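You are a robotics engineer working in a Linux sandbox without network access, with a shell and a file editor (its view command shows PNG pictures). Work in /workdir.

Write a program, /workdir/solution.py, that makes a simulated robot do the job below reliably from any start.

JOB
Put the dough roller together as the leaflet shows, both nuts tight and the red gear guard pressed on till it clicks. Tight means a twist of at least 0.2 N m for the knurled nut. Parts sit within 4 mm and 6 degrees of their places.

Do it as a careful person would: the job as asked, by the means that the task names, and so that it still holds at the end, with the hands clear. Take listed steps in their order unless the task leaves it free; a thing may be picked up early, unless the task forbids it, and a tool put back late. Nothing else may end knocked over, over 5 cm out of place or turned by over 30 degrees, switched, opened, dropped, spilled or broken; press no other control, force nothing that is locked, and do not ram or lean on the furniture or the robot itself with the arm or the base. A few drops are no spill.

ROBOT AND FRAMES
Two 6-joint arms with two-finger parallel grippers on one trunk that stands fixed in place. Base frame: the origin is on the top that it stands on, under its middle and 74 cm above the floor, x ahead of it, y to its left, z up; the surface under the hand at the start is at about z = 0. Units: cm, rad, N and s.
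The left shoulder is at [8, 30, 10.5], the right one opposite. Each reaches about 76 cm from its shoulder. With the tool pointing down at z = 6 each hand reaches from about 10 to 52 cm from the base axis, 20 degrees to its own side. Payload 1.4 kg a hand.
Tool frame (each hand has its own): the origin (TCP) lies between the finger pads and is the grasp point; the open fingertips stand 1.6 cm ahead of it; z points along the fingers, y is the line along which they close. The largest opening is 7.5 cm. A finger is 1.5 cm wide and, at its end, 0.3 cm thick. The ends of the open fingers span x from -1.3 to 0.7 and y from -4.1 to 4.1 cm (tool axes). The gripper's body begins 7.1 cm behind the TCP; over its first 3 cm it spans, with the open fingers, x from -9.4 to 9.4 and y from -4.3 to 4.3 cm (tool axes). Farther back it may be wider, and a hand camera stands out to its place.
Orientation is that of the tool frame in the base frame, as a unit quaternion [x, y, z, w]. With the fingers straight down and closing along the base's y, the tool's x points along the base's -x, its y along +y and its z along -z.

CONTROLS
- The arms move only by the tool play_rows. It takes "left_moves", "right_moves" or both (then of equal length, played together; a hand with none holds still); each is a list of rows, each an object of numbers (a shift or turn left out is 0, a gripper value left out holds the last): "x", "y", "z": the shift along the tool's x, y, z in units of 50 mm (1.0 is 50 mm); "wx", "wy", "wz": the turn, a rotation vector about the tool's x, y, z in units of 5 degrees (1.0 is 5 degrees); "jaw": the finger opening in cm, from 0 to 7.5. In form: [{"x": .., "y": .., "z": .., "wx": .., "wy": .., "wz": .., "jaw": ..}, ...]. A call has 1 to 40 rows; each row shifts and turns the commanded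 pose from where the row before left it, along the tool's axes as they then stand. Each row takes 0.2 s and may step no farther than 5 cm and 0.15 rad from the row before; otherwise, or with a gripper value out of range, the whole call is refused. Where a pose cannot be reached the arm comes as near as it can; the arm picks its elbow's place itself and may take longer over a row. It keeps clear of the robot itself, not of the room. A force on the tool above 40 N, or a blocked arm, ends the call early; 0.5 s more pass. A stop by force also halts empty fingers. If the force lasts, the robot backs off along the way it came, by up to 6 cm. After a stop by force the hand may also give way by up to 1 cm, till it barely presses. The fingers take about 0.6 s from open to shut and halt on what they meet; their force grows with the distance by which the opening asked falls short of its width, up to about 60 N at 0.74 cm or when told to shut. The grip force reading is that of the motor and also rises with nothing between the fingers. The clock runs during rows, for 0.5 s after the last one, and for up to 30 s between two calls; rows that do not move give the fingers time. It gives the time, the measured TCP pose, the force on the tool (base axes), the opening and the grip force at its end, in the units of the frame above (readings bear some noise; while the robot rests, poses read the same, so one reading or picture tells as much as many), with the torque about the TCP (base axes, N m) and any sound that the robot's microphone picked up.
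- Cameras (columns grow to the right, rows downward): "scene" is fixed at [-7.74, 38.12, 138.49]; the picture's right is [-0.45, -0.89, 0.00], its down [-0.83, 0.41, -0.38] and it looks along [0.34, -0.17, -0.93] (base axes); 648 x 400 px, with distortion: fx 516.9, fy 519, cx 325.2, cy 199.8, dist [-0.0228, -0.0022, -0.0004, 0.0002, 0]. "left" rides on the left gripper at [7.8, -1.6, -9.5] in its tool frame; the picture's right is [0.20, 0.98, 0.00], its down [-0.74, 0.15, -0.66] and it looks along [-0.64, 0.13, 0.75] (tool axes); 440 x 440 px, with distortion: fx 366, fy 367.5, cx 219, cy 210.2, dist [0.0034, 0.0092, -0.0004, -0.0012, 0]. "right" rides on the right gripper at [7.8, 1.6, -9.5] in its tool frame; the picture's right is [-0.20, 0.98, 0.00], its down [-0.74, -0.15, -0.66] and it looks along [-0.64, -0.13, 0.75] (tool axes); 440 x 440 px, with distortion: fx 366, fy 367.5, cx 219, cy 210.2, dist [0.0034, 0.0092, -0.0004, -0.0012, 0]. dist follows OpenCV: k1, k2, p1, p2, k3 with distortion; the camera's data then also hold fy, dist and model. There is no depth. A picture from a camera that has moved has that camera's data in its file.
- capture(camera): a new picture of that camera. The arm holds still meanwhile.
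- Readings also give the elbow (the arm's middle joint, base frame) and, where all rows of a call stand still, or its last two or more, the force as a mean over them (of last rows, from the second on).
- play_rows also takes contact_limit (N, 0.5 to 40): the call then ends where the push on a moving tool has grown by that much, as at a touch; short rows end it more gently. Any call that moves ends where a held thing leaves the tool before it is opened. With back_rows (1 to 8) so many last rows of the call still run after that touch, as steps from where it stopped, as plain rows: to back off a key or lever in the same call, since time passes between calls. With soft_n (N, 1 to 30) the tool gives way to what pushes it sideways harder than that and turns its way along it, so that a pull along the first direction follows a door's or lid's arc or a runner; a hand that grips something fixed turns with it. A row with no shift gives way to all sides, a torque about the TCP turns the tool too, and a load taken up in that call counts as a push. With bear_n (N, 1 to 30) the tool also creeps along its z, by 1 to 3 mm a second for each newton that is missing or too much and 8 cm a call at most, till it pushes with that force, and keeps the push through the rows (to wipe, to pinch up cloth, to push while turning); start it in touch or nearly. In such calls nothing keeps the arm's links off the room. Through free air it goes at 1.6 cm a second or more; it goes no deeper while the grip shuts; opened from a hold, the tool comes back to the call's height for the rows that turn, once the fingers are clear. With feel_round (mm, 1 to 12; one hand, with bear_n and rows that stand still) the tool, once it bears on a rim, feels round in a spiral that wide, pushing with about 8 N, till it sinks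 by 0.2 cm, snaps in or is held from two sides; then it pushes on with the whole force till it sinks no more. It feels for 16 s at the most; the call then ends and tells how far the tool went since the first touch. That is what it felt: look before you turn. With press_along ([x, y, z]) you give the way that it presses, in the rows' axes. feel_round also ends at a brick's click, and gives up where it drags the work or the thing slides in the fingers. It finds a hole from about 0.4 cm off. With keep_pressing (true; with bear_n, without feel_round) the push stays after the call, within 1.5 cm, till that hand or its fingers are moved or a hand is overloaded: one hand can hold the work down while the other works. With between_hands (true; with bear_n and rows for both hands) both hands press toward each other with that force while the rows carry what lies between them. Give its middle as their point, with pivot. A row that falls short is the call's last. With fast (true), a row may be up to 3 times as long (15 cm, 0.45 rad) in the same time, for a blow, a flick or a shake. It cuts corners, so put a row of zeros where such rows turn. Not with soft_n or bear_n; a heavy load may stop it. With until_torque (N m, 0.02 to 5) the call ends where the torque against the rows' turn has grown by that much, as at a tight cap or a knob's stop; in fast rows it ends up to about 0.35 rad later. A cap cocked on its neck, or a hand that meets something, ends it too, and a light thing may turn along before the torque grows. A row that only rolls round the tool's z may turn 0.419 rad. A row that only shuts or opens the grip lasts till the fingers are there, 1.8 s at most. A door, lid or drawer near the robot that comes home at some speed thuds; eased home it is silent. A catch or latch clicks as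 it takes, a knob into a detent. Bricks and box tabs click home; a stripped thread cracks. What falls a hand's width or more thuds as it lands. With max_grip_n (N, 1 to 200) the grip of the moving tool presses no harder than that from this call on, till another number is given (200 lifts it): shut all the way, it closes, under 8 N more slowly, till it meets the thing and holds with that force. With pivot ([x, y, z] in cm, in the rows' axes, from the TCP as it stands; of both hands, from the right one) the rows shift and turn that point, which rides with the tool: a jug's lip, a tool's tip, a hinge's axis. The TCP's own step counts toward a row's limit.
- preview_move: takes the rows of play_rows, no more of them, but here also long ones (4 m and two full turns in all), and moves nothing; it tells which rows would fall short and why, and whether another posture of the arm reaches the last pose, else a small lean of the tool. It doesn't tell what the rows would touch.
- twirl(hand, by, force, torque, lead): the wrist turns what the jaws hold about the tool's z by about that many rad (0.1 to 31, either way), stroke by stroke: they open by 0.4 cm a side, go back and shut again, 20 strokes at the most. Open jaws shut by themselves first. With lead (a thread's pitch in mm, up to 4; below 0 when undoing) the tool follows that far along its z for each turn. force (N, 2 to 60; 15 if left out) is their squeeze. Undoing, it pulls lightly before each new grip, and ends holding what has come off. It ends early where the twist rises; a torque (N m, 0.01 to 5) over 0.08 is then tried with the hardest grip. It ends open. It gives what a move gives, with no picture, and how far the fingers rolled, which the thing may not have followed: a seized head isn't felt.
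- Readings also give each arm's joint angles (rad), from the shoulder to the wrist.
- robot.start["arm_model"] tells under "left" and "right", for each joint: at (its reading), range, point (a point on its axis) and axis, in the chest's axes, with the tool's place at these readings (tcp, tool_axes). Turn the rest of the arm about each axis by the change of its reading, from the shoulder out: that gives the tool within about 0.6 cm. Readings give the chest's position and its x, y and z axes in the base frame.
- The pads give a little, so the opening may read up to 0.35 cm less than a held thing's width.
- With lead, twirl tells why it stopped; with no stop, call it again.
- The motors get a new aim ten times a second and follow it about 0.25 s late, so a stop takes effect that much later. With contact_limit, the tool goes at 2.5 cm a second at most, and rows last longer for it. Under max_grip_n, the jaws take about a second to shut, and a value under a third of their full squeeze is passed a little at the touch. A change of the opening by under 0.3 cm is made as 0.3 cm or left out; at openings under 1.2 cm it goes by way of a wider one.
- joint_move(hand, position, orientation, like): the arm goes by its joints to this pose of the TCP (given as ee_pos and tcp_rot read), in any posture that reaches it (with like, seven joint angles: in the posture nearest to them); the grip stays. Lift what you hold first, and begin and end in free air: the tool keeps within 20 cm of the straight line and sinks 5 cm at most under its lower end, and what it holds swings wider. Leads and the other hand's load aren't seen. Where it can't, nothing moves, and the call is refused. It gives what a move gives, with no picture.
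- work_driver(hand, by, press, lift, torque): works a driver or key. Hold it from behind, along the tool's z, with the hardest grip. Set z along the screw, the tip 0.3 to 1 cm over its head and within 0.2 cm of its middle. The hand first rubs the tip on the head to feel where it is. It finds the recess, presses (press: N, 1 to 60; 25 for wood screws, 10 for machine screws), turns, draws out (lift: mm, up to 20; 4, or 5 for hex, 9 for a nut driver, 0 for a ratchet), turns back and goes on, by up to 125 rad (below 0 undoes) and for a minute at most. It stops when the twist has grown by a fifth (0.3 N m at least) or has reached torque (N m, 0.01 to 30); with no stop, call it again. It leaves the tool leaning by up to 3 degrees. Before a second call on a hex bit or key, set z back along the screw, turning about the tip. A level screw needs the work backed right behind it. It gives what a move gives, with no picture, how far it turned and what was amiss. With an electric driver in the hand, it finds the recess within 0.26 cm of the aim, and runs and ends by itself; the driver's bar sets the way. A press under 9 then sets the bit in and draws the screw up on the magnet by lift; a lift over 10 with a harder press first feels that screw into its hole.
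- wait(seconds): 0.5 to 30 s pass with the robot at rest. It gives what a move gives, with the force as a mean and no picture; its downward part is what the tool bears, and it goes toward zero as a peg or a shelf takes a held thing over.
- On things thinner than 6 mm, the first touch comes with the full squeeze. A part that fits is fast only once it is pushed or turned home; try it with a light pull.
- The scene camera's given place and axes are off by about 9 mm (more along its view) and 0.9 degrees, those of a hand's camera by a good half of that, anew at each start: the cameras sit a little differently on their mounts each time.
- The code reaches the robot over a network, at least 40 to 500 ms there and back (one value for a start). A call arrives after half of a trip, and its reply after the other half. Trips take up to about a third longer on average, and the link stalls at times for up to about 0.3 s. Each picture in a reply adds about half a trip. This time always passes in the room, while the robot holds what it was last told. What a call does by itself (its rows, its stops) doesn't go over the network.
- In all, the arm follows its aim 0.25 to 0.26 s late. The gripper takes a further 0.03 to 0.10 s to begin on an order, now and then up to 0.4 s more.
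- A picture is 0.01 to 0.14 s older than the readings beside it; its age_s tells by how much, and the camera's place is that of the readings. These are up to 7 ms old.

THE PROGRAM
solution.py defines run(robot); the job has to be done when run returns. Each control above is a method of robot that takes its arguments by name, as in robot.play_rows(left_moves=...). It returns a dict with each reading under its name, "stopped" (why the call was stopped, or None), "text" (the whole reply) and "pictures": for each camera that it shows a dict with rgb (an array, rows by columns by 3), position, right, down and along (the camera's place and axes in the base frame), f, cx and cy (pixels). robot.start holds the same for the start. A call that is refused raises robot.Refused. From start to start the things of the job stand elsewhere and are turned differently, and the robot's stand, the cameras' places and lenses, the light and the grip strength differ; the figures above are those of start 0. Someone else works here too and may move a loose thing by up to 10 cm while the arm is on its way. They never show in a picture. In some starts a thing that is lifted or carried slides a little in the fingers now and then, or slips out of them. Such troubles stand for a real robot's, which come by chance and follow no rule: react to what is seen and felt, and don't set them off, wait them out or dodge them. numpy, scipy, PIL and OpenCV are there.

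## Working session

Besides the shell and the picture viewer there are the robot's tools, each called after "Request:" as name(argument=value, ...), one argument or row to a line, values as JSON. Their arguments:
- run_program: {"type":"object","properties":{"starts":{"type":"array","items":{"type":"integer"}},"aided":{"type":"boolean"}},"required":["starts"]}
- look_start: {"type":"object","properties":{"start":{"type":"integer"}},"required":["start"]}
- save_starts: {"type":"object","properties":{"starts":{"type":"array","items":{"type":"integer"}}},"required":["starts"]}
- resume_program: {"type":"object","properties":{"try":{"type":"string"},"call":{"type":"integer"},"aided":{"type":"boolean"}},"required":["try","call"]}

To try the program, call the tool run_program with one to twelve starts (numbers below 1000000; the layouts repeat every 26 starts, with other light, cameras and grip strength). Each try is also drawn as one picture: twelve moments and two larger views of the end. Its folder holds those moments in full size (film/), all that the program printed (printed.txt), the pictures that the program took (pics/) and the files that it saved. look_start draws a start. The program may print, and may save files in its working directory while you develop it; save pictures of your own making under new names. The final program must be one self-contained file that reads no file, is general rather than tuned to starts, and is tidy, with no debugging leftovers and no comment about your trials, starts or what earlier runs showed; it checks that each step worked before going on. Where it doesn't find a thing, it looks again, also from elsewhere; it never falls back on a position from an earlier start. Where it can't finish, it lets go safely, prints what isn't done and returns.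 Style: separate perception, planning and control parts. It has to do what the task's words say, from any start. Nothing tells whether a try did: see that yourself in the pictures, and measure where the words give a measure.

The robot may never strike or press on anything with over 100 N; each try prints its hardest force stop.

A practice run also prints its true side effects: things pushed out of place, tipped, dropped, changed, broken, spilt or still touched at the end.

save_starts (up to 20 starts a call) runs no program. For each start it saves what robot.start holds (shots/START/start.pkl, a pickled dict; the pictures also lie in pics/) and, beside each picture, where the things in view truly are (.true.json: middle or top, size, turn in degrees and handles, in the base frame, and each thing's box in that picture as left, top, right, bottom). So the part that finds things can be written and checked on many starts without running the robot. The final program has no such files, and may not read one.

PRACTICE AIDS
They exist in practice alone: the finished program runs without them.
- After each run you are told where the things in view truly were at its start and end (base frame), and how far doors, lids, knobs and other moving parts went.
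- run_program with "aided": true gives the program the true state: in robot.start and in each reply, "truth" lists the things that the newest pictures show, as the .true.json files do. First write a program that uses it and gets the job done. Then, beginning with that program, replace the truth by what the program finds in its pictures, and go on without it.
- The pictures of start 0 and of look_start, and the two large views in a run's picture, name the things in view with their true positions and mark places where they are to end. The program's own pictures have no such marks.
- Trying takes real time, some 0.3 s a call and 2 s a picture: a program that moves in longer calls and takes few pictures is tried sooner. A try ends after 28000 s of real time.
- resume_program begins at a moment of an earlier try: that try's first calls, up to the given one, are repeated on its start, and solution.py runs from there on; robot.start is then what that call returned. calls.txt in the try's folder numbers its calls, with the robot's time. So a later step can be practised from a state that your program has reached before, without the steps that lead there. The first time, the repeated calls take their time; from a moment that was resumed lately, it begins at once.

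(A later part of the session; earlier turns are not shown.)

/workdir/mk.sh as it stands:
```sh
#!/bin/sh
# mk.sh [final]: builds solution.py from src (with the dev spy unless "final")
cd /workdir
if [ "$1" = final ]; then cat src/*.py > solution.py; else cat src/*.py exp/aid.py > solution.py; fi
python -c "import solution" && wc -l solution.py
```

```bash
cd /workdir && cat src/h_space.py src/i_grips.py; cat resume.txt; cat exp/aid.py
```

```text
# ======================================================================================
# Planning: free space and paths
# ======================================================================================

def skin(solids, spacing):
    """Points spread over the outside of solids."""
    points = []
    for solid in solids:
        low, high = solid.low, solid.high
        ahead_low, ahead_high = np.roll(low, -1, 0), np.roll(high, -1, 0)
        patches = list(zip(low, ahead_low, high, ahead_high))
        for end in (low, high):
            patches += [(a, b, end.mean(0), end.mean(0)) for a, b in zip(end, np.roll(end, -1, 0))]
        for a, b, c, d in patches:
            u, v = (np.linspace(0, 1, int(np.linalg.norm(e) / spacing * 2) + 2) for e in (b - a, c - a))
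            u, v = u[:, None, None], v[None, :, None]
            points.append(((a + u * (b - a)) * (1 - v) + (c + u * (d - c)) * v).reshape(-1, 3))
    points = np.vstack(points)
    points = points[np.min([solid.depth(points) for solid in solids], 0) > -0.05]
    outermost = np.argsort(-np.linalg.norm(points - points.mean(0), axis=1), kind='stable')
    first = np.unique(np.floor(points[outermost] / spacing), axis=0, return_index=True)[1]
    return np.vstack([points[outermost[first]]] + [solid.corners for solid in solids if not solid.smooth])


@functools.lru_cache(200)
def hand_skin(side, opening, spacing):
    return skin(hand_solids(side, opening), spacing)


@functools.lru_cache(2)
def hand_outline(side):
    """The outermost corners of the hand behind its fingers."""
    corners = np.vstack([solid.corners for solid in hand_solids(side, 4.0)])
    corners = corners[corners[:, 2] < -2]
    return corners[ConvexHull(corners).vertices]


@functools.lru_cache(50)
def part_skin(kind, spacing):
    return skin(kind.shape.solids, spacing)


class Space:
    """Obstacles, as groups of solids, and how far points stay from them."""

    FAR = 3.0

    def __init__(self, groups):
        self.groups = []
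        for solids in groups:
            bounds = np.array([[solid.corners.min(0), solid.corners.max(0)] for solid in solids]) + [[-self.FAR], [self.FAR]]
            self.groups.append((bounds[:, 0].min(0), bounds[:, 1].max(0), list(zip(solids, bounds))))

    def gaps(self, points):
        """For each cloud of points (the last axis but one), its least distance from an obstacle."""
        flat = points.reshape(-1, 3)
        gap, low, high = np.full(len(flat), self.FAR), flat.min(0), flat.max(0)
        for group_low, group_high, members in self.groups:
            if (group_low < high).all() and (group_high > low).all():
                near = np.flatnonzero(((flat > group_low) & (flat < group_high)).all(1))
                some = flat[near]
                for solid, (solid_low, solid_high) in members if len(near) else ():
                    inside = ((some > solid_low) & (some < solid_high)).all(1)
                    gap[near[inside]] = np.minimum(gap[near[inside]], solid.depth(some[inside]))
        return gap.reshape(points.shape[:-1]).min(-1)


def placed(points, poses):
    """A cloud of points at each of several poses."""
    poses = np.asarray(poses)
    return points @ np.swapaxes(poses[..., :3, :3], -1, -2) + poses[..., None, :3, 3]


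SPHERE = unit(np.array([v for v in itertools.product((-1, 0, 1), repeat=3) if np.abs(v).sum() in (1, 3)], float))


class Surroundings:
    """How far one arm, with what it holds, stays from the table, the things there and to come, and the rest of the robot.
    With `alone`, the other arm is taken to be out of the way."""

    def __init__(self, world, side, without=(), alone=False, to_come=()):
        self.world, self.side, self.hold = world, side, world.holds[side]
        self.other = None if alone else world.postures[other_side(side)]
        self.space = Space([thing.bulk for thing in (*world.things, *to_come) if thing not in without and not world.is_held(thing)])

    def own_gaps(self, postures, opening):
        """How far the hand and wrist stay from the zones that the robot keeps clear."""
        tools, joints = chain(self.side, postures)
        balls = hand_balls(self.side, round(opening, 1))
        ahead = turns(2, -SIDES[self.side] * postures[:, 0]) @ turns(1, postures[:, 1:4].sum(1) - np.pi) @ [6.5, 0, 0]
        points = np.hstack([placed(balls[:, :3], tools), joints[:, 2:], (joints[:, 3] + ahead)[:, None]])
        return (body_gaps(points, self.side, postures, self.other) - np.r_[balls[:, 3], 3.3, 3.55, 3.7]).min(-1)

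    def gaps(self, postures, opening, spacing=0.9, loaded=True, floor=0.0):
        tools, joints = self.world.calibration.true_tool(self.side, postures), chain(self.side, postures)[1]
        hand = placed(hand_skin(self.side, round(opening, 1), spacing), tools)
        gaps = [self.own_gaps(postures, opening)]
        if self.hold and loaded:
            part = placed(part_skin(self.hold.thing.kind, spacing), tools @ self.hold.pose)
            hand = np.hstack([hand, part])
            gaps.append(body_gaps(part[:, ::5], self.side, postures, self.other).min(-1) + 0.5)
        shares = np.array([0.7, 1, 1.2, 1.4, 1.6, 1.8, 2, 2.5, 3])
        link = np.minimum(shares.astype(int), 2)
        axis = joints[:, link] + (shares - link)[:, None] * (joints[:, link + 1] - joints[:, link])
        arm = (axis[:, :, None] + 4.0 * SPHERE).reshape(len(postures), -1, 3)
        return np.min(gaps + [self.space.gaps(hand), self.space.gaps(arm), hand[..., 2].min(-1) - floor], 0)


def eased(world, side, T, about=None, leeway_wanted=0.04):
    """The posture for the tool pose T, leant outward about a point by as little as lets the arm reach it."""
    about = T[:3, 3] if about is None else about
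    axis = unit(np.cross(about - shoulder(side), UP))
    poses = np.array([pose(about, rot_of(axis * a * DEG)) @ shifted(T, -about) for a in range(0, 62, 2)])
    postures = world.calibration.posture(side, poses)
    within = np.flatnonzero(leeway(postures) > leeway_wanted)
    return postures[within[0]] if len(within) else None


LEVERS = np.array([45.0, 45.0, 35.0, 24.0, 18.0, 11.0])


def travel_between(a, b):
    """About how far the hand's parts move between two postures."""
    return np.linalg.norm((a - b) * LEVERS, axis=-1)


def find_path(world, side, goal, opening):
    """Postures that lead to the goal along straight lines in joint space, well clear of everything."""
    around, start, random = Surroundings(world, side), world.postures[side], np.random.default_rng(0)
    ends = np.array([start, goal])
    end_gaps, end_tools = around.gaps(ends, opening), world.calibration.true_tool(side, ends)
    raised = [eased(world, side, shifted(T, UP * height)) for T in end_tools for height in (2, 4, 7, 11, 16)]
    anchors = np.array([start, goal] + [q for q in raised if q is not None])

    def clear(postures, margin, growth):
        gone = travel_between(postures[:, None], ends).clip(0.5) - 0.5
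        return around.gaps(postures, opening) >= np.minimum(margin, (end_gaps - 0.15 + growth * gone).min(1))

    for count, margin, growth in ((40, 2.2, 0.2), (120, 1.5, 0.08), (250, 0.8, 0.02)):
        a, b = anchors[random.integers(len(anchors), size=(2, count))]
        nodes = a + random.random((count, 1)) * (b - a) + random.normal(size=(count, 6)) * [0.2, 0.25, 0.25, 0.25, 0.15, 0.25]
        nodes = np.vstack([anchors[2:], nodes.clip(JOINT_RANGE[:, 0] + [0.1, 0.1, 0.3, 0.1, 0.2, 0.1], JOINT_RANGE[:, 1] - 0.1)])
        nodes = np.vstack([ends, nodes[clear(nodes, margin, growth) & (tool_at(side, nodes)[:, 2, 2] < -0.2)]])
        lengths, checked = travel_between(nodes[:, None], nodes) + 2.0, set()
        while len(checked) < 2 * count:
            before = dijkstra(lengths, indices=1, return_predecessors=True)[1]
            route = [0]
            while route[-1] > 1 or len(route) == 1:
                route.append(before[route[-1]])
            if route[-1] < 0:
                break
            for i, j in zip(route, route[1:]):
                if frozenset((i, j)) not in checked:
                    checked.add(frozenset((i, j)))
                    if not clear(np.linspace(nodes[i], nodes[j], int(lengths[i, j] / 1.6) + 3), margin, growth).all():
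                        lengths[i, j] = lengths[j, i] = np.inf
                        break
            else:
                return nodes[route[1:]]
    raise Setback('no free path for the %s arm' % side)


def parking(world, side, outward):
    """A folded posture, turned by about the given angle toward the arm's own side, that is clear of everything."""
    angles = outward * SIDES[side] + np.array([0, -10, 10, -20, 20, -35, -50, -70, -90]) * DEG * SIDES[side]
    postures = posture_for(side, np.array([pose(shoulder(side) + [29 * np.cos(a), 29 * np.sin(a), 13.5], pointing(a, 25 * DEG))
                                           for a in angles]))
    return postures[Surroundings(world, side, alone=True).gaps(postures, FULL_OPENING).argmax()]


def viewpoint(world, side, mount, target, ranges, used):
    """A free posture, away from those used before, in which the hand's camera has a point well in view; or None."""
    random, tries = np.random.default_rng(len(used)), 600
    bearing = np.arctan2(*(target - shoulder(side))[1::-1])
    R = (turns(2, bearing + random.uniform(-0.6, 0.6, tries)) @ DOWN @ turns(1, -random.uniform(-0.15, 0.9, tries))
         @ turns(2, random.uniform(-1.9, 1.9, tries)))
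    tools = np.tile(np.eye(4), (tries, 1, 1))
    seen = apply(mount, random.uniform(*ranges, (tries, 1)) * unit(np.array([0, -0.22, 1])))
    tools[:, :3, :3], tools[:, :3, 3] = R, target - np.einsum('nij,nj->ni', R, seen)
    postures, cameras = world.calibration.posture(side, tools), tools @ mount
    fine = (leeway(postures) > 0.06) & (cameras[:, 2, 2] < -0.55)
    for other in used:
        fine &= travel_between(postures, other) > 14
    if not fine.any():
        return None
    postures, lines = postures[fine], target + np.linspace(0.1, 0.6, 20)[:, None] * (cameras[fine, None, :3, 3] - target)
    hidden = Space([thing.bulk for thing in world.things if np.linalg.norm(thing.middle - target) > 0.5]).gaps(lines) < 0
    around = Surroundings(world, side, alone=True)
    best_first = postures[np.argsort(travel_between(postures, world.postures[side]) + 100 * hidden)]
    return next((q for q in best_first if around.gaps(q[None], FULL_OPENING)[0] >= Space.FAR - 0.1), None)


# ======================================================================================
# Planning: grips, and stops on the table where no single grip will do
# ======================================================================================

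APPROACH = 3.2
TIGHT_GAP, EASY_GAP = 0.8, 1.8


def backed_off(T, distance=APPROACH):
    """The tool drawn back upward, along the faces of the fingers."""
    return shifted(T, distance * unit(UP - T[2, 1] * T[:3, 1]))


def opened(width, gap):
    return min(FULL_OPENING, width + gap)


@functools.lru_cache(20)
def turning_grips(kind):
    """Those of a kind's turning grips in which it stays clear of the palm and the camera."""
    return [grip for grip in kind.turning if all(
        kind.shape.depth(apply(grip.pose, hand_skin(side, round(opened(grip.width, EASY_GAP), 1), 0.9))).min() > 0.3 for side in SIDES)]


@dataclass(eq=False)
class Hop:
    """One carry of a thing, toward a step's seat or to it: the thing's pose before and after, as the grip takes it,
    and the cost of all the carries that it needs."""
    thing: Thing
    step: Step
    side: str
    grip: Grip
    start: np.ndarray
    goal: np.ndarray
    final: bool
    cost: float


class GripPlanner:
    """Finds the cheapest chain of carries that brings a thing to a step's seat. The places of a chain are where the
    thing is, its seat, and stops on the table. Each has a pose in which the thing is taken and one in which it is left;
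    they differ where it is left aslant, to settle by itself."""

    START, SEAT = 0, 1
    TAKE, LEAVE = 0, 1
    HOP_COST, DEAD_END = 2.5, 100.0

    def __init__(self, world, thing, step, dislike=lambda side, grip: 0, must_stop=False):
        self.world, self.thing, self.step, self.kind = world, thing, step, thing.kind
        to_come = world.due_before(self.kind)
        self.must_stop = must_stop or bool(to_come)
        self.upright = self.kind.is_upright(thing.pose)
        self.grips = [(side, grip) for side in SIDES for grip in self.kind.grips + ([] if self.upright else turning_grips(self.kind))]
        self.grips += [(side, Grip(inv(hold.pose), hold.width, 0.0)) for side, hold in world.holds.items() if hold and hold.thing is thing]
        self.dislike = np.array([self.HOP_COST + grip.cost + dislike(side, grip) for side, grip in self.grips])
        self.now = self.surroundings()
        self.later = self.surroundings(to_come=to_come) if to_come else self.now
        self.twins, self.checked = np.array(self.kind.twins), set()
        self.seat_way = [world.frame.pose[:3, :3] @ shift for shift in step.way]
        self.places = np.array([[thing.pose] * 2, [world.frame.pose @ step.seat] * 2])
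        self.costs = np.full((2, 2, len(self.grips), len(self.twins)), np.inf)
        self.costs[self.SEAT, self.LEAVE] = self.reach_costs(self.places[1:, 0], self.seat_way)[0]
        if world.is_held(thing):
            self.costs[self.START, self.TAKE, -1, 0] = 0
            self.checked.add((self.START, self.TAKE, len(self.grips) - 1, 0))
        else:
            self.costs[self.START, self.TAKE] = self.reach_costs(self.places[:1, 0], [APPROACH * UP], min(0, thing.lowest))[0]

    def surroundings(self, without=(), to_come=()):
        return {side: Surroundings(self.world, side, [self.thing, *without], True, to_come) for side in SIDES}

    def reach_costs(self, poses, way, floor=0.0):
        """For each of the thing's poses, each grip and each twin, how awkward it is for the arm; infinite if impossible."""
        tools = poses[:, None, None] @ (self.twins[None] @ np.array([grip.pose for _, grip in self.grips])[:, None])
        costs = np.full(tools.shape[:3], np.inf)
        for side in SIDES:
            out = np.linalg.norm(tools[..., :2, 3] - shoulder(side)[:2], axis=-1)
            likely = np.array([name == side for name, _ in self.grips])[:, None] & (tools[..., 2, 2] < 0.1) & (out < 72)
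            T = tools[likely]
            low = [(T[:, 2, :3] @ points.T).min(-1) + T[:, 2, 3] - floor for points in (hand_outline(side), fingers(3.0).corners)]
            likely[likely] = (low[0] > 0.3) & (low[1] > -0.3)
            T = tools[likely]
            postures = np.array([self.world.calibration.posture(side, pose(shift) @ T) for shift in [0 * UP] + way])
            room, stretched = leeway(postures).min(0), np.maximum(0, 40 * DEG - postures[0, :, 2]) / (20 * DEG)
            cost = 4 * np.maximum(0, 0.2 - room) + 2 * T[:, 2, 1] ** 2 + stretched ** 2
            costs[likely] = np.where(room > 0.045, cost + (np.maximum(0, np.abs(out[likely] - 30) - 10) / 20) ** 2, np.inf)
< truncated lines 281-310 >
...adius > 5 else [turn(s * 15 * DEG) for turn in (rot_x, rot_y) for s in BOTH])
        pairs = np.array([[rest] + lying(shape, slant @ rest[:3, :3]) for rest in rests for slant in slants])
        off_robot = np.min([np.linalg.norm((spots - foot)[:, :2], axis=1) for foot in (*map(shoulder, SIDES), 0)], 0)
        spots = spots[(depth_within(self.world.outline, spots) > shape.radius + 5) & (off_robot > shape.radius + 14)]
        stops = np.array([flat_pose(*spot[:2], random.uniform(-np.pi, np.pi)) @ pairs[random.integers(len(pairs))]
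                          for spot in spots[random.integers(len(spots), size=4 * count)]])
        stops = stops[self.later['left'].space.gaps(placed(part_skin(self.kind, 1.5), stops[:, 0])) >= 2.5][:count]
        if len(stops):
            take = self.reach_costs(stops[:, self.TAKE], [APPROACH * UP])
            leave = self.reach_costs(stops[:, self.LEAVE], [APPROACH * UP]) if len(slants) > 1 else take
            way = sum(np.linalg.norm(stops[:, 0, :2, 3] - end[:2, 3], axis=1) for end in self.places[:2, 0]) / 100
            self.places = np.vstack([self.places, stops])
            self.costs = np.vstack([self.costs, np.stack([take, leave + way[:, None, None]], 1)])

    def cheapest(self, costs):
        """The cheapest chain, clear or not, as its cost and its carries (grip, from place, to place). One that does
        not get to the seat costs DEAD_END more."""
        take, leave = costs[:, self.TAKE] + self.dislike, costs[:, self.LEAVE]
        onward = [self.DEAD_END * (np.arange(len(take)) != self.SEAT)]
        for _ in range(3):
            onward.append(np.minimum(onward[-1], (take + (leave + onward[-1][:, None]).min(0)).min(1)))
        place, total, chain = self.START, None, []
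        for ahead in onward[::-1]:
            options = take[place] + leave + ahead[:, None]
            if self.must_stop and not chain:
                options[self.SEAT] = np.inf
            to, index = np.unravel_index(options.argmin(), options.shape)
            chain.append((index, place, to))
            place, total = to, total or options.min()
            if to == self.SEAT or total >= self.DEAD_END:
                break
        return total, chain

    def first_hop(self):
        """The first carry of the cheapest chain for which the hand has room throughout."""
        least = self.costs.min(-1)
        while True:
            total, chain = self.cheapest(least)
            if not np.isfinite(total):
                return None
            uses = [(place, action, index, self.costs[place, action, index].argmin())
                    for index, *places in chain for action, place in enumerate(places)]
            for use in uses:
                extra = 0 if use in self.checked else self.room(self.now if use[0] == self.START else self.later, *use)[1]
                self.checked.add(use)
                if extra:
                    self.costs[use] += extra
                    least[use[:3]] = self.costs[use[:3]].min()
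                    break
            else:
                start, goal = (self.places[place, action] @ self.twins[twin] for place, action, _, twin in uses[:2])
                return Hop(self.thing, self.step, *self.grips[uses[0][2]], start, goal, uses[1][0] == self.SEAT, total)


def best_hop(planners):
    """The best first carry that any of the planners finds, looking for stops on the table only if they are needed."""
    for count, good_enough in ((0, 2 * GripPlanner.HOP_COST + 0.8), (200, 12.0), (600, np.inf)):
        for planner in planners if count else ():
            planner.add_stops(count)
        hop = min(filter(None, (planner.first_hop() for planner in planners)), key=lambda hop: hop.cost, default=None)
        if hop and hop.cost < good_enough:
            break
    return hop


def about_to_be_shut_in(world):
    """A loose part that can be gripped now, but hardly once the parts that come before it are on the frame."""
    for thing in world.loose():
        if np.linalg.norm(thing.middle - world.frame.middle) < 30 and world.due_before(thing.kind):
            planner = GripPlanner(world, thing, world.open_steps(thing.kind)[0])
            later = planner.room_to_take(planner.later, 0.4)
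            if later < 0.4 and planner.room_to_take(planner.now, 0.6) > max(0, later + 0.1):
                return thing
    return None


def crowding(world, thing):
    """A loose part that leaves the hand no room to grip the thing."""
    planner = GripPlanner(world, thing, world.open_steps(thing.kind)[0])
    near = [other for other in world.loose() if other is not thing and np.linalg.norm(other.middle - thing.middle) < 20]
    near.sort(key=lambda other: np.linalg.norm(other.middle - thing.middle))
    return next((other for other in near if planner.room_to_take(planner.surroundings([other]), 0.1) > 0), None)


def widest_opening(world, side, thing, T, width):
    """How far the fingers may be open on their way down to the tool pose T."""
    postures = world.calibration.posture(side, np.array([T, backed_off(T, APPROACH / 2)]))
    around = Surroundings(world, side, [thing], alone=True)
    for gap in (EASY_GAP, (EASY_GAP + TIGHT_GAP) / 2):
        if leeway(postures).min() > 0 and around.gaps(postures, opened(width, gap), 0.35, floor=-1).min() > 0.3 \
                and around.own_gaps(postures, opened(width, gap)).min() > 1:
            return opened(width, gap)
    return opened(width, TIGHT_GAP)


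def lifted_gaps(thing, others, heights):
    """How far a thing stays from others when it is lifted by each of the heights."""
    poses = [shifted(thing.pose, UP * height) for height in heights]
    return Space([other.bulk for other in others if other is not thing]).gaps(placed(part_skin(thing.kind, 0.5), poses))


def lying_on(world, thing):
    """A loose part that would come along or fall if the thing were lifted."""
    return next((other for other in world.loose() if lifted_gaps(thing, [other], np.arange(0.7, 4, 0.3)).min() < -0.12), None)


def lift_to_clear(world, thing):
    """How far a thing has to be lifted straight up to be free of the frame and all else."""
    heights = np.arange(APPROACH - 0.3, 10)
    return heights[(lifted_gaps(thing, world.things, heights) > 0.35).argmax()]


def circling(world, side, nut, T, place):
    """The tool's poses round a nut's axis, clockwise from T, and at which of them the arm can be."""
    tools = np.array([turned(T, place, a) for a in np.arange(60) * -6 * DEG])
    postures = world.calibration.posture(side, tools)
    fine = leeway(postures) > 0.05
    if fine.any():
        around = Surroundings(world, side, [nut], alone=True)
        opening = opened(NUT_WIDTH, TIGHT_GAP)
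        fine[fine] = (around.gaps(postures[fine], opening, 0.5, loaded=False) > 0.15) & (around.own_gaps(postures[fine], opening) > 0.8)
    return tools, fine


def longest_stroke(world, side, nut):
    """The tool's poses, counted from the nut's place, for the longest clockwise stroke that a grip allows."""
    best, best_score, place = [], -np.inf, nut.pose[:3, 3]
    for grip in NUT.grips:
        tools, fine = circling(world, side, nut, pose(place) @ grip.pose, place)
        for first in np.flatnonzero(fine & ~np.roll(fine, 1)):
            count = np.roll(fine, -first).argmin()
            if count - 2 * grip.cost > best_score:
                best, best_score = pose(-place) @ np.roll(tools, -first, 0)[:count], count - 2 * grip.cost
    return best
017_start15


# ---------------- dev only ----------------
import pickle, time, traceback, os, builtins, glob
_LOG=None
def print(*a,**k):
    global _LOG
    _LOG=_LOG or open('log.txt','w',buffering=1); builtins.print(*a,file=_LOG,**k)
np.set_printoptions(precision=2, suppress=True, linewidth=220)
cv2.setNumThreads(1)
class Spy:
    def __init__(s,robot): s.r=robot; s.start=robot.start; s.Refused=robot.Refused; s.n=0; s.loud=False; s.pics=0; s.t=0; s.last=robot.start
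    def __getattr__(s,name):
        def f(**k):
            s.n+=1; r=getattr(s.r,name)(**k); s.t=r.get('time',s.t); s.pics+=len(r.get('pictures') or ())
            if name!='capture': s.last=r
            extra={a:v for a,v in r.items() if not a.startswith(('left_','right_','chest','truth','pict','text','time','stopped','taken','stops')) and 'allow' not in a}
            if name!='capture' and (r['stopped'] or extra or s.loud or name!='play_rows' or 'until_torque' in k or 'max_grip_n' in k):
                h='left' if 'left_moves' in k or k.get('hand')=='left' else 'right'
                print(f'  #{s.n} {h[0]}',{a:v for a,v in k.items() if 'moves' not in a},'STOP:'+str(r['stopped']).replace('the force on the tool changed by as much as was asked','touch').replace('stopped in ','').split('; the commanded')[0][:120] if r['stopped'] else '',r[h+'_ee_pos'],'F',r[h+'_contact_force'],'M',r[h+'_wrist_torque'],'o',r[h+'_opening'],str(extra)[:200] if extra else '')
            return r
        return f
SPY=None
def brief(T): return np.r_[T[:3,3],np.degrees(rotvec(T[:3,:3]))]
def lies(T): return np.r_[T[:3,3],np.degrees([yaw_of(T),tilt_of(T)])].round(1)
def spy_on(cls,name,show,before=None):
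    old=getattr(cls,name)
    def new(self,*a,**k):
        if before: before(self,*a)
        out=old(self,*a,**k)
        if show: show(self,out,*a)
        return out
    setattr(cls,name,new)
CPU=collections.Counter()
def timed(owner,name):
    old=getattr(owner,name) if owner else globals()[name]
    def new(*a,**k):
        t=time.process_time()
        try: return old(*a,**k)
        finally: CPU[name]+=time.process_time()-t
    setattr(owner,name,new) if owner else globals().__setitem__(name,new)
for o,n in ((None,'find_path'),(None,'best_hop'),(None,'viewpoint'),(None,'about_to_be_shut_in'),(None,'longest_stroke'),(None,'parking'),(Overview,'add'),(Overview,'take_stock'),(Sight,'look'),(Sight,'frame_in'),(Sight,'held_in'),(Sight,'recognise'),(Sight,'thing_in'),(Calibration,'solve'),(GripPlanner,'__init__')): timed(o,n)
LASTFIT=[None]; FITS=[]
def _fit(f,out,*a): LASTFIT[0]=out; FITS.append((f,out))
spy_on(EdgeFitter,'refine',_fit)
def sup(): return '%.2f/%d'%max((f.support,f.count) for _,f in FITS) if FITS else '-'
def clear(*a): FITS.clear()
OVER={}
def overlay(pic,items):
    key=id(pic)
    if OVER.get('key')!=key or OVER['n']!=SPY.n: OVER.update(key=key,n=SPY.n,im=cv2.resize((255*(pic.rgb[...,::-1]/255.)**0.8).astype(np.uint8),None,fx=2,fy=2,interpolation=cv2.INTER_CUBIC))
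    im=OVER['im']
    for f,T in items:
        i=f.in_view(T)
        if not len(i): continue
        uv,n=f.layout(T,i); d,w=f.offsets(uv,n,1.0)
        for (u,v),ww in zip((uv+.5)*2-.5,w): cv2.circle(im,(int(u*16),int(v*16)),12,(0,255,0) if ww>.4 else (0,0,255),-1,cv2.LINE_AA,4)
    os.makedirs('ov',exist_ok=True); cv2.imwrite(f'ov/{SPY.n}.jpg',im,[1,80])
def ov(s,p,t): overlay(p,[(s.fitter(p,t),p.local(t.pose))])
def show_held(s,out,p):
    h=s.world.holds[p.side]; print(f'  #{SPY.n} held {out} {sup()}',brief(h.pose)); ov(s,p,h.thing)
def show_thing(s,out,p,t,*a): print(f'  #{SPY.n} thing {t.kind.name} {out} {sup()}',lies(t.pose)); ov(s,p,t)
def show_rec(s,out,p,f,t): print(f'  #{SPY.n} recognise {t.kind.name} {out} {sup()}',lies(t.pose)); ov(s,p,t)
def show_frame(s,out,p):
    SUP[0]=sup(); ov(s,p,Thing(FRAME,out) if 0 else s.world.frame)
    if not s.world.holds[p.side]: print(f'  #{SPY.n} frame {p.side[0]} {sup()}',lies(out))
SUP=['']
spy_on(Sight,'held_in',show_held,clear); spy_on(Sight,'thing_in',show_thing,clear); spy_on(Sight,'recognise',show_rec,clear); spy_on(Sight,'frame_in',show_frame,clear)
spy_on(Sight,'off_seat',lambda s,out,*a: print('     off_seat',None if out is None else lies(out) if a[1].kind is NUT else brief(out)))
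spy_on(Handler,'misplacement',lambda s,out,side,place: print(f'     off z{place[2,3]:.1f}',out[0],f'{out[1]/DEG:.1f}deg frame {SUP[0]} F',s.arms.forces[side]))
spy_on(World,'add',lambda w,out,k,T: print(f'  #{SPY.n} + {k.name}',lies(T)))
spy_on(World,'lose',lambda w,out,t: print(f'  #{SPY.n} - {t.kind.name}',lies(t.pose)))
spy_on(World,'drop',None,lambda w,side: print(f'  #{SPY.n} DROP {w.holds[side].thing.kind.name}',lies(w.holds[side].thing.pose),'in frame',lies(inv(w.frame.pose)@w.holds[side].thing.pose)))
spy_on(Arms,'tap',None,lambda a,side,T,depth,stir=0: print(f'  #{SPY.n+1} tap',stir or ''))
spy_on(Arms,'press',lambda a,out,side,d: print(f'  #{SPY.n} press',a.read[side][:3,3],a.forces[side]))
spy_on(Job,'carry',None,lambda j,h: print(f'== #{SPY.n} t{SPY.t:.0f} carry {h.thing.kind.name} {h.side} cost {h.cost:.1f} {"final" if h.final else "stop"} from',lies(h.start),'to',lies(h.goal),'grip',brief(h.grip.pose).round(1),h.grip.width))
spy_on(Handler,'tighten',None,lambda h,side,step,stroke: print(f'== #{SPY.n} t{SPY.t:.0f} tighten {side} {len(stroke)}'))
spy_on(Scout,'hunt',None,lambda s,k: print(f'== #{SPY.n} hunt {k.name}'))
spy_on(Job,'free_hands',None,lambda j: print(f'  #{SPY.n} free_hands'))
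KINDS=[k for g in BY_SIZE for k in g]; FLAT=[s for g in STAGES for s in g]; STATIC=KINDS+FLAT+[g for k in KINDS for g in k.grips+k.turning]; SID={id(o):i for i,o in enumerate(STATIC)}
CLASSES={n:c for n,c in list(globals().items()) if isinstance(c,type) and n in 'Job World Arms Sight Scout Handler Overview Picture Calibration Thing Hold Hop Fit Grip'.split()}
class Saver(pickle.Pickler):
    def persistent_id(s,o): return 'spy' if isinstance(o,Spy) else SID[id(o)] if id(o) in SID else 'c'+o.__name__ if isinstance(o,type) and CLASSES.get(o.__name__) is o else None
    def reducer_override(s,o): return (blank,(type(o),),{k:v for k,v in vars(o).items() if k not in('smooth','slope_x','slope_y','grain','edge_maps')}) if type(o).__name__ in CLASSES and not isinstance(o,type) else NotImplemented
import copyreg
def blank(c): return c.__new__(c)
blank=copyreg.__newobj__
class Loader(pickle.Unpickler):
    def persistent_load(s,i): return SPY if i=='spy' else STATIC[i] if isinstance(i,int) else CLASSES[i[1:]]
def save(job,*a):
    os.makedirs('st',exist_ok=True); o=job.sight.overview; t=o.tint; o.tint=t.astype(np.float16)
    with open(f'st/{SPY.n}.pkl','wb') as f: Saver(f).dump(job)
    o.tint=t; print(f'SAVED {SPY.n} t{SPY.t:.0f} cpu {time.process_time():.0f}')
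def load(path):
    job=Loader(open(path,'rb')).load(); o=job.sight.overview; o.tint=o.tint.astype(np.float32); return job
spy_on(Job,'advance',None,save)
def run(robot):
    global SPY
    SPY=Spy(robot)
    try:
        if robot.start['time']>0.5:
            path=open('/workdir/resume.txt').read().strip(); SPY.n=int(path.split('/')[-1][:-4]); job=load(path); job.scout.survey=lambda: None
            job.arms.take(robot.start) if 'left_ee_pos' in robot.start else 0
        else: job=Job(SPY)
        job.run(); save(job)
    except Exception: print(traceback.format_exc()); builtins.print('CRASH')
    print('END calls',SPY.n,'pics',SPY.pics,'t',SPY.t,'cpu',round(time.process_time()),{k:round(v) for k,v in CPU.items()})
```

```bash
cd /workdir && sed -n 84,118p src/i_grips.py; cat src/e_calibration.py; sed -n 1,240p src/c_parts.py
```

```text
            T = tools[likely]
            postures = np.array([self.world.calibration.posture(side, pose(shift) @ T) for shift in [0 * UP] + way])
            room, stretched = leeway(postures).min(0), np.maximum(0, 40 * DEG - postures[0, :, 2]) / (20 * DEG)
            cost = 4 * np.maximum(0, 0.2 - room) + 2 * T[:, 2, 1] ** 2 + stretched ** 2
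            costs[likely] = np.where(room > 0.045, cost + (np.maximum(0, np.abs(out[likely] - 30) - 10) / 20) ** 2, np.inf)
        return costs

    def room(self, around, place, action, index, twin):
        """How much room the hand has to spare when it takes or leaves the thing at a place, and the cost of its being little."""
        side, grip = self.grips[index]
        T = self.places[place, action] @ self.twins[twin] @ grip.pose
        tools = [T, backed_off(T, APPROACH / 2), backed_off(T)]
        if place == self.SEAT:
            tools = [T] + [shifted(T, share * shift) for shift in self.seat_way for share in (0.5, 1)]
        postures, opening = self.world.calibration.posture(side, np.array(tools)), opened(grip.width, TIGHT_GAP)
        own = around[side].own_gaps(postures, opening).min() if leeway(postures).min() > 0.02 else -np.inf
        if own < 0:
            return own, np.inf
        room = around[side].gaps(postures, opening, 0.35, loaded=False, floor=-np.inf).min() - (0.08 if place == self.SEAT else 0.15)
        return room, np.inf if room < 0 else 4 * max(0, 1.2 - own) + 4 * max(0, 0.4 - room) * (place != self.SEAT)

    def room_to_take(self, around, enough):
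        """The most room that any grip has where the thing lies, up to what is enough."""
        best, costs = -np.inf, self.costs[self.START, self.TAKE] + self.dislike[:, None]
        for flat in np.argsort(costs, None)[:np.isfinite(costs).sum()]:
            best = max(best, self.room(around, self.START, self.TAKE, *np.unravel_index(flat, costs.shape))[0])
            if best >= enough:
                return enough
        return best

    def add_stops(self, count):
        """Adds free places on the table at which the thing can be put down and gripped anew."""
        random, shape, spots = np.random.default_rng(len(self.places)), self.kind.shape, self.world.spots
        rests = self.kind.rests[:1] if self.upright else self.kind.rests[:1] * 3 + self.kind.rests
        slants = [np.eye(3)] + ([] if self.upright or shape.radius > 5 else [turn(s * 15 * DEG) for turn in (rot_x, rot_y) for s in BOTH])


# ======================================================================================
# Perception: where the hands truly are
# ======================================================================================

class Calibration:
    """Learns each arm's joint offsets and the shift of its foot from its camera's views of the frame."""

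    SPREAD = np.r_[np.array([0.6, 0.7, 0.5, 2.0, 1.3, 2.6]) * DEG, 0.45, 0.3, 0.12]
    FRAME_SPREAD = np.array([0.3, 0.3, 1.5 * DEG])
    TOOL_SAG = pose((-0.12, 0.0, -0.15))
    PIVOT = pose((0, 0, 8))
    SLOP = np.diag(np.r_[[0.06] * 3, [0.1 * DEG] * 3] ** 2)

    def __init__(self):
        self.errors = {side: np.zeros(9) for side in SIDES}
        self.start_over(np.eye(4))

    def start_over(self, frame):
        """Begins anew from the pose at which the frame has been found."""
        self.found_at, self.frame_error, self.views = np.array([*frame[:2, 3], yaw_of(frame)]), np.zeros(3), []

    def true_tool(self, side, q, errors=None):
        errors = self.errors[side] if errors is None else errors
        return pose(errors[6:]) @ tool_at(side, q + errors[:6]) @ self.TOOL_SAG

    def posture(self, side, T):
        """The joint readings at which the tool truly has this pose (or these poses)."""
        errors = self.errors[side]
        return posture_for(side, pose(-errors[6:]) @ T @ inv(self.TOOL_SAG)) - errors[:6]

    def count(self, side):
        return sum(view[0] == side for view in self.views)

    @property
    def frame(self):
        return flat_pose(*self.found_at + self.frame_error)

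    def add(self, side, q, seen, information):
        """Takes in the frame's pose in the tool's axes, as seen at the joint readings q. Of many views from
        nearly one posture, only the newest counts."""
        spread = np.linalg.inv(carried(information, self.PIVOT) + np.eye(6)) + self.SLOP
        self.views = [view for view in self.views if view[0] != side or np.abs(view[1] - q).max() > 4 * DEG]
        self.views.append((side, q, seen @ self.PIVOT, np.linalg.cholesky(np.linalg.inv(spread)).T))
        self.solve()

    def solve(self):
        sides, postures, seen, weights = (np.array(column) for column in zip(*self.views))

        def misfit(x):
            tools = np.zeros_like(seen)
            for side, errors in zip(SIDES, x[:18].reshape(2, 9) * self.SPREAD):
                tools[sides == side] = self.true_tool(side, postures[sides == side], errors)
            D = inv(flat_pose(*self.found_at + x[18:] * self.FRAME_SPREAD) @ self.PIVOT) @ tools @ seen
            steps = np.c_[D[:, :3, 3], Rotation.from_matrix(D[:, :3, :3]).as_rotvec()]
            return np.r_[np.einsum('nij,nj->ni', weights, steps).ravel(), x]

        x = np.r_[np.concatenate([self.errors[side] / self.SPREAD for side in SIDES]), self.frame_error / self.FRAME_SPREAD]
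        for loss in ('linear', 'soft_l1'):
            x = least_squares(misfit, x, loss=loss, f_scale=2.5, max_nfev=10).x
        self.errors = dict(zip(SIDES, x[:18].reshape(2, 9) * self.SPREAD))
        self.frame_error = x[18:] * self.FRAME_SPREAD


# ======================================================================================
# The things on the table, and the leaflet's steps
# ======================================================================================

BOTH = (-1, 1)
UPRIGHT_X, UPRIGHT_TOP, STUD_Y, STUD_TOP, SLOT_FLOOR = 7.1, 11.19, -2.5, 13.8, 4.5
WING_TOP, PLATE_Y, PLATE_PIN_TOP, BASE_TOP, BLOCK_TOP = 7.39, 6.61, 8.6, 1.4, 2.8
NUT_WIDTH = 2.7
HALF_TURN = pose(R=rot_z(np.pi))


@dataclass(eq=False)
class Grip:
    """The tool's pose in a part's axes, the part's width there, and how much the grip is disliked."""
    pose: np.ndarray
    width: float
    cost: float


@dataclass(eq=False)
class Kind:
    """`twins` are the turns that leave it looking the same, `usual` the ways it is laid out, `rests` the ways it can lie
    on the bare table, and `behind` is what stands unseen behind it. `turning` holds the grips for setting it upright."""
    name: str
    shape: Shape
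    count: int = 1
    twins: list = field(default_factory=lambda: [np.eye(4)])
    rests: list = field(default_factory=lambda: [np.eye(4)])
    grips: list = field(default_factory=list)
    turning: list = field(default_factory=list)
    usual: list = None
    round_about: int = None
    behind: list = field(default_factory=list)

    def __post_init__(self):
        self.usual = self.usual or self.rests[:1]
        self.ways = self.usual + [rest for rest in self.rests if rest is not self.usual[0]]

    def is_upright(self, T):
        return not self.turning or max((T @ twin)[2, 2] for twin in self.twins) > 0.8

    def period(self, rest):
        """The least turn on the table after which it looks the same, when it lies in this way."""
        if self.round_about is not None and abs(rest[2, self.round_about]) > 0.99:
            return 1e-3
        return np.pi if self.round_about is None and len(self.twins) > 1 and abs(rest[2, 2]) > 0.999 else 2 * np.pi

    def twin_nearest(self, T, other):
        """The pose that looks like T and is turned most like the other pose."""
        if self.round_about is None:
            return max((T @ twin for twin in self.twins), key=lambda t: np.trace(t[:3, :3].T @ other[:3, :3]))
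        D = T[:3, :3].T @ other[:3, :3]
        i, j = (self.round_about + 1) % 3, (self.round_about + 2) % 3
        return T @ pose(R=turns(self.round_about, np.arctan2(D[j, i] - D[i, j], D[i, i] + D[j, j])))


def lying(shape, *rotations):
    return [pose((0, 0, -(shape.corners @ R.T)[:, 2].min()), R) for R in rotations]


def grips_at(tip, across, toward, width, cost=0.0, pitches=(0, 10, 20, 30, 40, -10, -20, -30)):
    """Grips that close along `across` with the fingertips at `tip`, pointing about along `toward`."""
    grips = []
    across, toward = np.array(across, float), np.array(toward, float)
    for s, pitch in itertools.product(BOTH, pitches):
        R = np.c_[np.cross(s * across, toward), s * across, toward] @ rot_y(-pitch * DEG)
        point = np.array(tip) - toward * 0.5 * abs(np.sin(pitch * DEG))
        grips.append(Grip(pose(point - R @ [0.13, 0, FINGERTIP], R), width, cost + (pitch / 20) ** 2 + (pitch < 0) * 0.3))
    return grips


def grips_round(point, across, toward, width, angles=(37.5, 52.5)):
    """Grips that close along `across` with the pads on a point, at these angles from `toward` and its quarter turns."""
    return [Grip(pose(point, np.c_[np.cross(s * across, toward), s * across, toward] @ rot_y((a + quarter) * DEG))
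                 @ pose((0, 0, 0.6 - FINGERTIP)), width, 0.8) for s in BOTH for a in angles for quarter in range(0, 360, 90)]


X, Y, Z = np.eye(3)
ON_SIDE, ON_FACE, UPSIDE_DOWN = rot_x(np.pi / 2), rot_y(np.pi / 2), rot_x(np.pi)


def frame_kind():
    solids = [box((-9.89, 12.39), (-8.39, 8.39), (0.16, 1.38), 'blue'), box((9.0, 11.04), (-2.15, 2.15), (1.38, BLOCK_TOP), 'red')]
    for x in (-UPRIGHT_X, UPRIGHT_X):
        xs = (x - 0.776, x + 0.776)
        solids += [box(xs, (-3.565, 3.565), (1.38, 4.48), 'blue'),
                   rod((x, STUD_Y), 0.26, 2, UPRIGHT_TOP, STUD_TOP, 'steel', sides=12),
                   rod((x, -STUD_Y), 0.26, 2, UPRIGHT_TOP, 12.2, 'steel', sides=12)]
        for s in BOTH:
            wing = [(s * 3.565, 4.07), (s * 3.565, WING_TOP), (s * 8.775, WING_TOP), (s * 8.775, 6.7)]
            solids += [box(xs, (s * 1.338, s * 3.565), (4.48, UPRIGHT_TOP), 'blue'), prism(wing, 0, *xs, 'blue'),
                       rod((x, s * PLATE_Y), 0.26, 2, WING_TOP, PLATE_PIN_TOP, 'steel', sides=12)]
    label = ring([(-5.04, -8.03), (5.04, -8.03), (5.04, -6.0), (-5.04, -6.0)], 2, 1.38)
    return Kind('frame', Shape(solids, [label], 0.25))


def bearing_kind(name, height, paint, tips):
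    floor, solids = height - 1.44, []
    for xs, half in (((-1.2, -0.89), 1.79), ((-0.89, 0.89), 1.23), ((0.89, 1.2), 1.79)):
        solids.append(box(xs, (-half, half), (0.04, floor), paint))
        for s in BOTH:
            outline = [(0.675, floor), (half, floor), (half, height - 0.03), (0.855, height - 0.03), (0.675, height - 0.36)]
            solids.append(prism(np.array(outline) * [s, 1], 0, *xs, paint))
    shape = Shape(solids, spacing=0.1)
    grips = [grip for y, z, cost in tips for grip in grips_at((0, y, z), X, -Z, 2.4, cost)]
    grips += [grip for x in (-1.05, 1.05) for grip in grips_at((x, 0, tips[0][1]), Y, -Z, 3.6, 2.0)]
    turning = grips_round((0, 0, min(height / 2, floor - 0.1)), X, -Z, 2.4) + grips_round(shape.middle, Y, -Z, 3.6)
    return Kind(name, shape, 2, [np.eye(4), HALF_TURN], lying(shape, np.eye(3), ON_SIDE, ON_FACE, UPSIDE_DOWN), grips, turning)


def roll_kind(name, wheel):
    solids = [rod((0, 0), 2.0, 0, -5.68, 5.68, 'steel', sides=32), rod((0, 0), 2.2, 0, 9.4, 10.4, 'white'),
              rod((0, 0), 0.6, 0, -11.7 if wheel else -8.6, 9.4, 'steel', sides=16)]
    if wheel:
        solids.append(rod((0, 0), 3.92, 0, -12.75, -11.7, 'black', sides=32))
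    grips = [grip for x in (0, -1.2, 1.2, -2.4, 2.4) for grip in grips_at((x, 0, -1.0), Y, -Z, 4.0, 0.25 * x * x)]
    twins = [pose(R=rot_x(a * DEG)) for a in (0, 15, -15, 30, -30, 45, -45)]
    shape = Shape(solids)
    return Kind(name, shape, 1, twins, lying(shape, rot_y((4.4 if wheel else -0.7) * DEG)), grips, usual=[pose((0, 0, 4.6))], round_about=0)


def cap_kind():
    holes = [ring(circle((0, s * STUD_Y), 0.378, 16), 2, z) for s in BOTH for z in (0, 1.2)]
    shape = Shape([box((-0.89, 0.89), (-3.785, 3.785), (0, 1.2), 'steel')], holes, 0.1)
    grips = [grip for y, cost in ((STUD_Y, 0), (-STUD_Y, 0.5)) for grip in grips_at((0, y, 0.2), X, -Z, 1.8, cost)]
    turning = grips_round((0, 2.9, 0.6), X, -Z, 1.8) + grips_round((0, 3.1, 0.6), Z, X, 1.2)
    twins = [turn @ flip for turn in (np.eye(4), HALF_TURN) for flip in (np.eye(4), pose((0, 0, 1.2), UPSIDE_DOWN))]
    return Kind('cap', shape, 2, twins, lying(shape, np.eye(3), ON_FACE, ON_SIDE), grips, turning)


def nut_kind():
    solids = [rod((0, 0), 0.75, 2, 0, 0.62, 'brass'), rod((0, 0), 1.394, 2, 0.62, 1.57, 'brass', sides=32),
              rod((0, 0), 0.837, 2, 1.69, 1.7, 'steel')]
    shape = Shape(solids, [ring(circle((0, 0), 0.327), 2, z) for z in (0, 1.7)], 0.08)
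    twins = [pose(R=rot_z(a * DEG)) for a in range(0, 360, 20)]
    return Kind('nut', shape, 2, twins, lying(shape, np.eye(3), UPSIDE_DOWN, ON_FACE), grips_at((0, 0, 0.35), Y, -Z, NUT_WIDTH)[:8],
                grips_round((0, 0, 1.05), Y, -Z, NUT_WIDTH)[:8], round_about=2)


def guard_kind():
    shape = Shape([box((0.99, 1.23), (-2.77, 2.77), (0, 11.88), 'red'), box((-1.23, 1.23), (-2.77, 2.77), (11.64, 11.88), 'red')]
                  + [box((-1.23, 1.23), (s * 2.53, s * 2.77), (0, 11.88), 'red') for s in BOTH])
    grips = [grip for x, z, cost in ((0.2, 9.6, 0), (0.6, 10.4, 0.5), (0.2, 8.0, 0.5), (0.9, 10.8, 1.2))
             for grip in grips_at((x, 0, z), Y, -Z, 5.6, cost, range(-70, 50, 10))]
    grips += [grip for s in BOTH for grip in grips_at((0, s * 1.9, 10.9), X, -Z, 2.5, 2.0, range(-30, 70, 10))]
    turning = [grip for z in (1.8, 6.0, 10.0) for grip in grips_round((0.2, 0, z), Y, -Z, 5.6, range(0, 90, 15))]
    turning += [grip for s in BOTH for grip in grips_round((0, s * 2.3, 11.2), X, -Z, 2.5, range(0, 90, 15))]
    rests = lying(shape, np.eye(3), ON_FACE, ON_FACE.T, ON_SIDE, ON_SIDE.T, UPSIDE_DOWN)
    return Kind('guard', shape, 1, rests=rests, grips=grips, turning=turning)


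def plate_kind():
    holes = [ring(circle((s * UPRIGHT_X, 0), 0.39, 16), 2, 0.48) for s in BOTH]
    shape = Shape([box((-8, 8), (-2.5, 2.5), (0.02, 0.48), 'white')]
                  + [box((s * 5.41, s * 5.78), (-2.5, 2.5), (0.48, 1.68), 'white') for s in BOTH], holes)
    grips = [grip for x in (0, -1.5, 1.5) for grip in grips_at((x, 0, 0.04), Y, -Z, 5.0, 0.6 + 0.3 * x * x)]
    grips += [grip for s in BOTH for y in (0, -1.0, 1.0, -2.0, 2.0)
              for grip in grips_at((s * 5.6, y, 0.68), X, -Z, 0.4, 0.3 * y * y, (0, 10, 20, 27, 32, 36, 40, -10, -20))]
    usual = lying(shape, np.eye(3), rot_x(15 * DEG), rot_y(7 * DEG)) + [pose(1.2 * UP)]
    return Kind('plate', shape, 2, [np.eye(4), HALF_TURN], usual[:1], grips, usual=usual)


def roll_rest_kind():
    solids = [box((-8.5, 8.5), (-6, 6), (0, 0.4), 'brown')]
    for x, y in itertools.product((-6.9, 6.9), (-4.5, 4.5)):
        solids.append(box((x - 0.5, x + 0.5), (y - 1.2, y + 1.2), (0.4, 4.0), 'brown'))
        solids += [box((x - 0.5, x + 0.5), (y + s * 0.7, y + s * 1.2), (4.0, 4.8), 'brown') for s in BOTH]
    return Kind('roll rest', Shape(solids, spacing=0.3), twins=[np.eye(4), HALF_TURN])


def plate_rest_kind():
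    solids = [box((s * 3.5, s * 4.5), (-7.2, 7.2), (0, 1.2), 'brown') for s in BOTH] + [box((-3.5, 3.5), (-0.5, 0.5), (0, 0.8), 'brown')]
    return Kind('plate rest', Shape(solids, spacing=0.3), twins=[np.eye(4), HALF_TURN])


def leaflet_kind():
    sheet = prism([(0, 0), (0.6, 0), (13.6, 26.5), (13, 26.7)], 0, -21, 21, 'steel')
    prop = prism([(8, 15), (19.5, 0), (8, 0)], 0, -19, 19, 'steel')
    return Kind('leaflet', Shape([sheet], spacing=0.6), behind=[prop, box((-150, 150), (19, 40), (0, 150), 'wall')])


FRAME, CAP, NUT, GUARD, PLATE = frame_kind(), cap_kind(), nut_kind(), guard_kind(), plate_kind()
SHORT_BEARING = bearing_kind('short bearing', 2.4, 'brass', [(0, 0.22, 0), (1.2, 0.9, 1.0), (-1.2, 0.9, 1.0)])
TALL_BEARING = bearing_kind('tall bearing', 4.2, 'black', [(0, 1.7, 0)])
PLAIN_ROLL, WHEEL_ROLL = roll_kind('plain roll', False), roll_kind('handwheel roll', True)
ROLL_REST, PLATE_REST, LEAFLET = roll_rest_kind(), plate_rest_kind(), leaflet_kind()
ROLLING_PIN = Kind('rolling pin', Shape([rod((0, 2.75), 2.75, 0, -13, 13, 'wood'), rod((0, 2.75), 1.3, 0, -21, 21, 'wood')], spacing=0.5),
                   twins=[np.eye(4), HALF_TURN])
BY_SIZE = [[LEAFLET], [FRAME], [WHEEL_ROLL, PLAIN_ROLL, PLATE], [GUARD], [ROLL_REST], [PLATE_REST], [ROLLING_PIN],
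           [CAP, TALL_BEARING, SHORT_BEARING, NUT]]


@dataclass(eq=False)
class Step:
    """A part's place in the frame's axes. `way` holds the shifts from that place, in their order, through which the
    part comes to it; at the last one it is still free. `catch` is how far above its place a thread or clip stops it."""
    kind: Kind
    seat: np.ndarray
    way: list
    catch: float = 0.0


def straight_down(kind, x, y, z, *levels, catch=0.0):
    return Step(kind, pose((x, y, z)), [UP * (level - z) for level in levels], catch)


# The steps in the leaflet's order; those within one list may come in either order.
ENDS = (-UPRIGHT_X, UPRIGHT_X)
STAGES = [
    [straight_down(SHORT_BEARING, x, 0, SLOT_FLOOR, UPRIGHT_TOP + 0.45) for x in ENDS],
    [straight_down(PLAIN_ROLL, 0, 0, SLOT_FLOOR + 1.56, UPRIGHT_TOP + 1.2, SLOT_FLOOR + 4.6)],
    [straight_down(TALL_BEARING, x, 0, SLOT_FLOOR + 2.4, UPRIGHT_TOP + 0.45) for x in ENDS],
    [straight_down(WHEEL_ROLL, 0, 0, SLOT_FLOOR + 5.76, UPRIGHT_TOP + 1.9)],
    [straight_down(CAP, x, 0, UPRIGHT_TOP, STUD_TOP + 0.4) for x in ENDS],
    [straight_down(NUT, x, STUD_Y, UPRIGHT_TOP + 1.2, STUD_TOP + 0.4, catch=0.6) for x in ENDS],
    [Step(GUARD, pose((10.2, 0, BASE_TOP)), [np.array([2.6, 0, 1.8]), np.array([0, 0, 1.8])], catch=0.5)],
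    [straight_down(PLATE, 0, s * PLATE_Y, WING_TOP, PLATE_PIN_TOP + 0.45) for s in BOTH]]


@dataclass(eq=False)
class Thing:
    """Something on the table. `exact` tells that a hand's camera has measured it since it last moved."""
    kind: Kind
    pose: np.ndarray
    exact: bool = False

    @property
    def middle(self):
        return apply(self.pose, self.kind.shape.middle)

    @property
    def lowest(self):
        return apply(self.pose, self.kind.shape.corners)[:, 2].min()

    @property
    def bulk(self):
        """The solids to keep clear of."""
        return [solid.moved(self.pose) for solid in self.kind.shape.solids + self.kind.behind]
```

```bash
cd /workdir && ./mk.sh && df -h . | tail -1
```

```text
2579 solution.py
/dev/vda        252G  3.2G   78G   4% /
```

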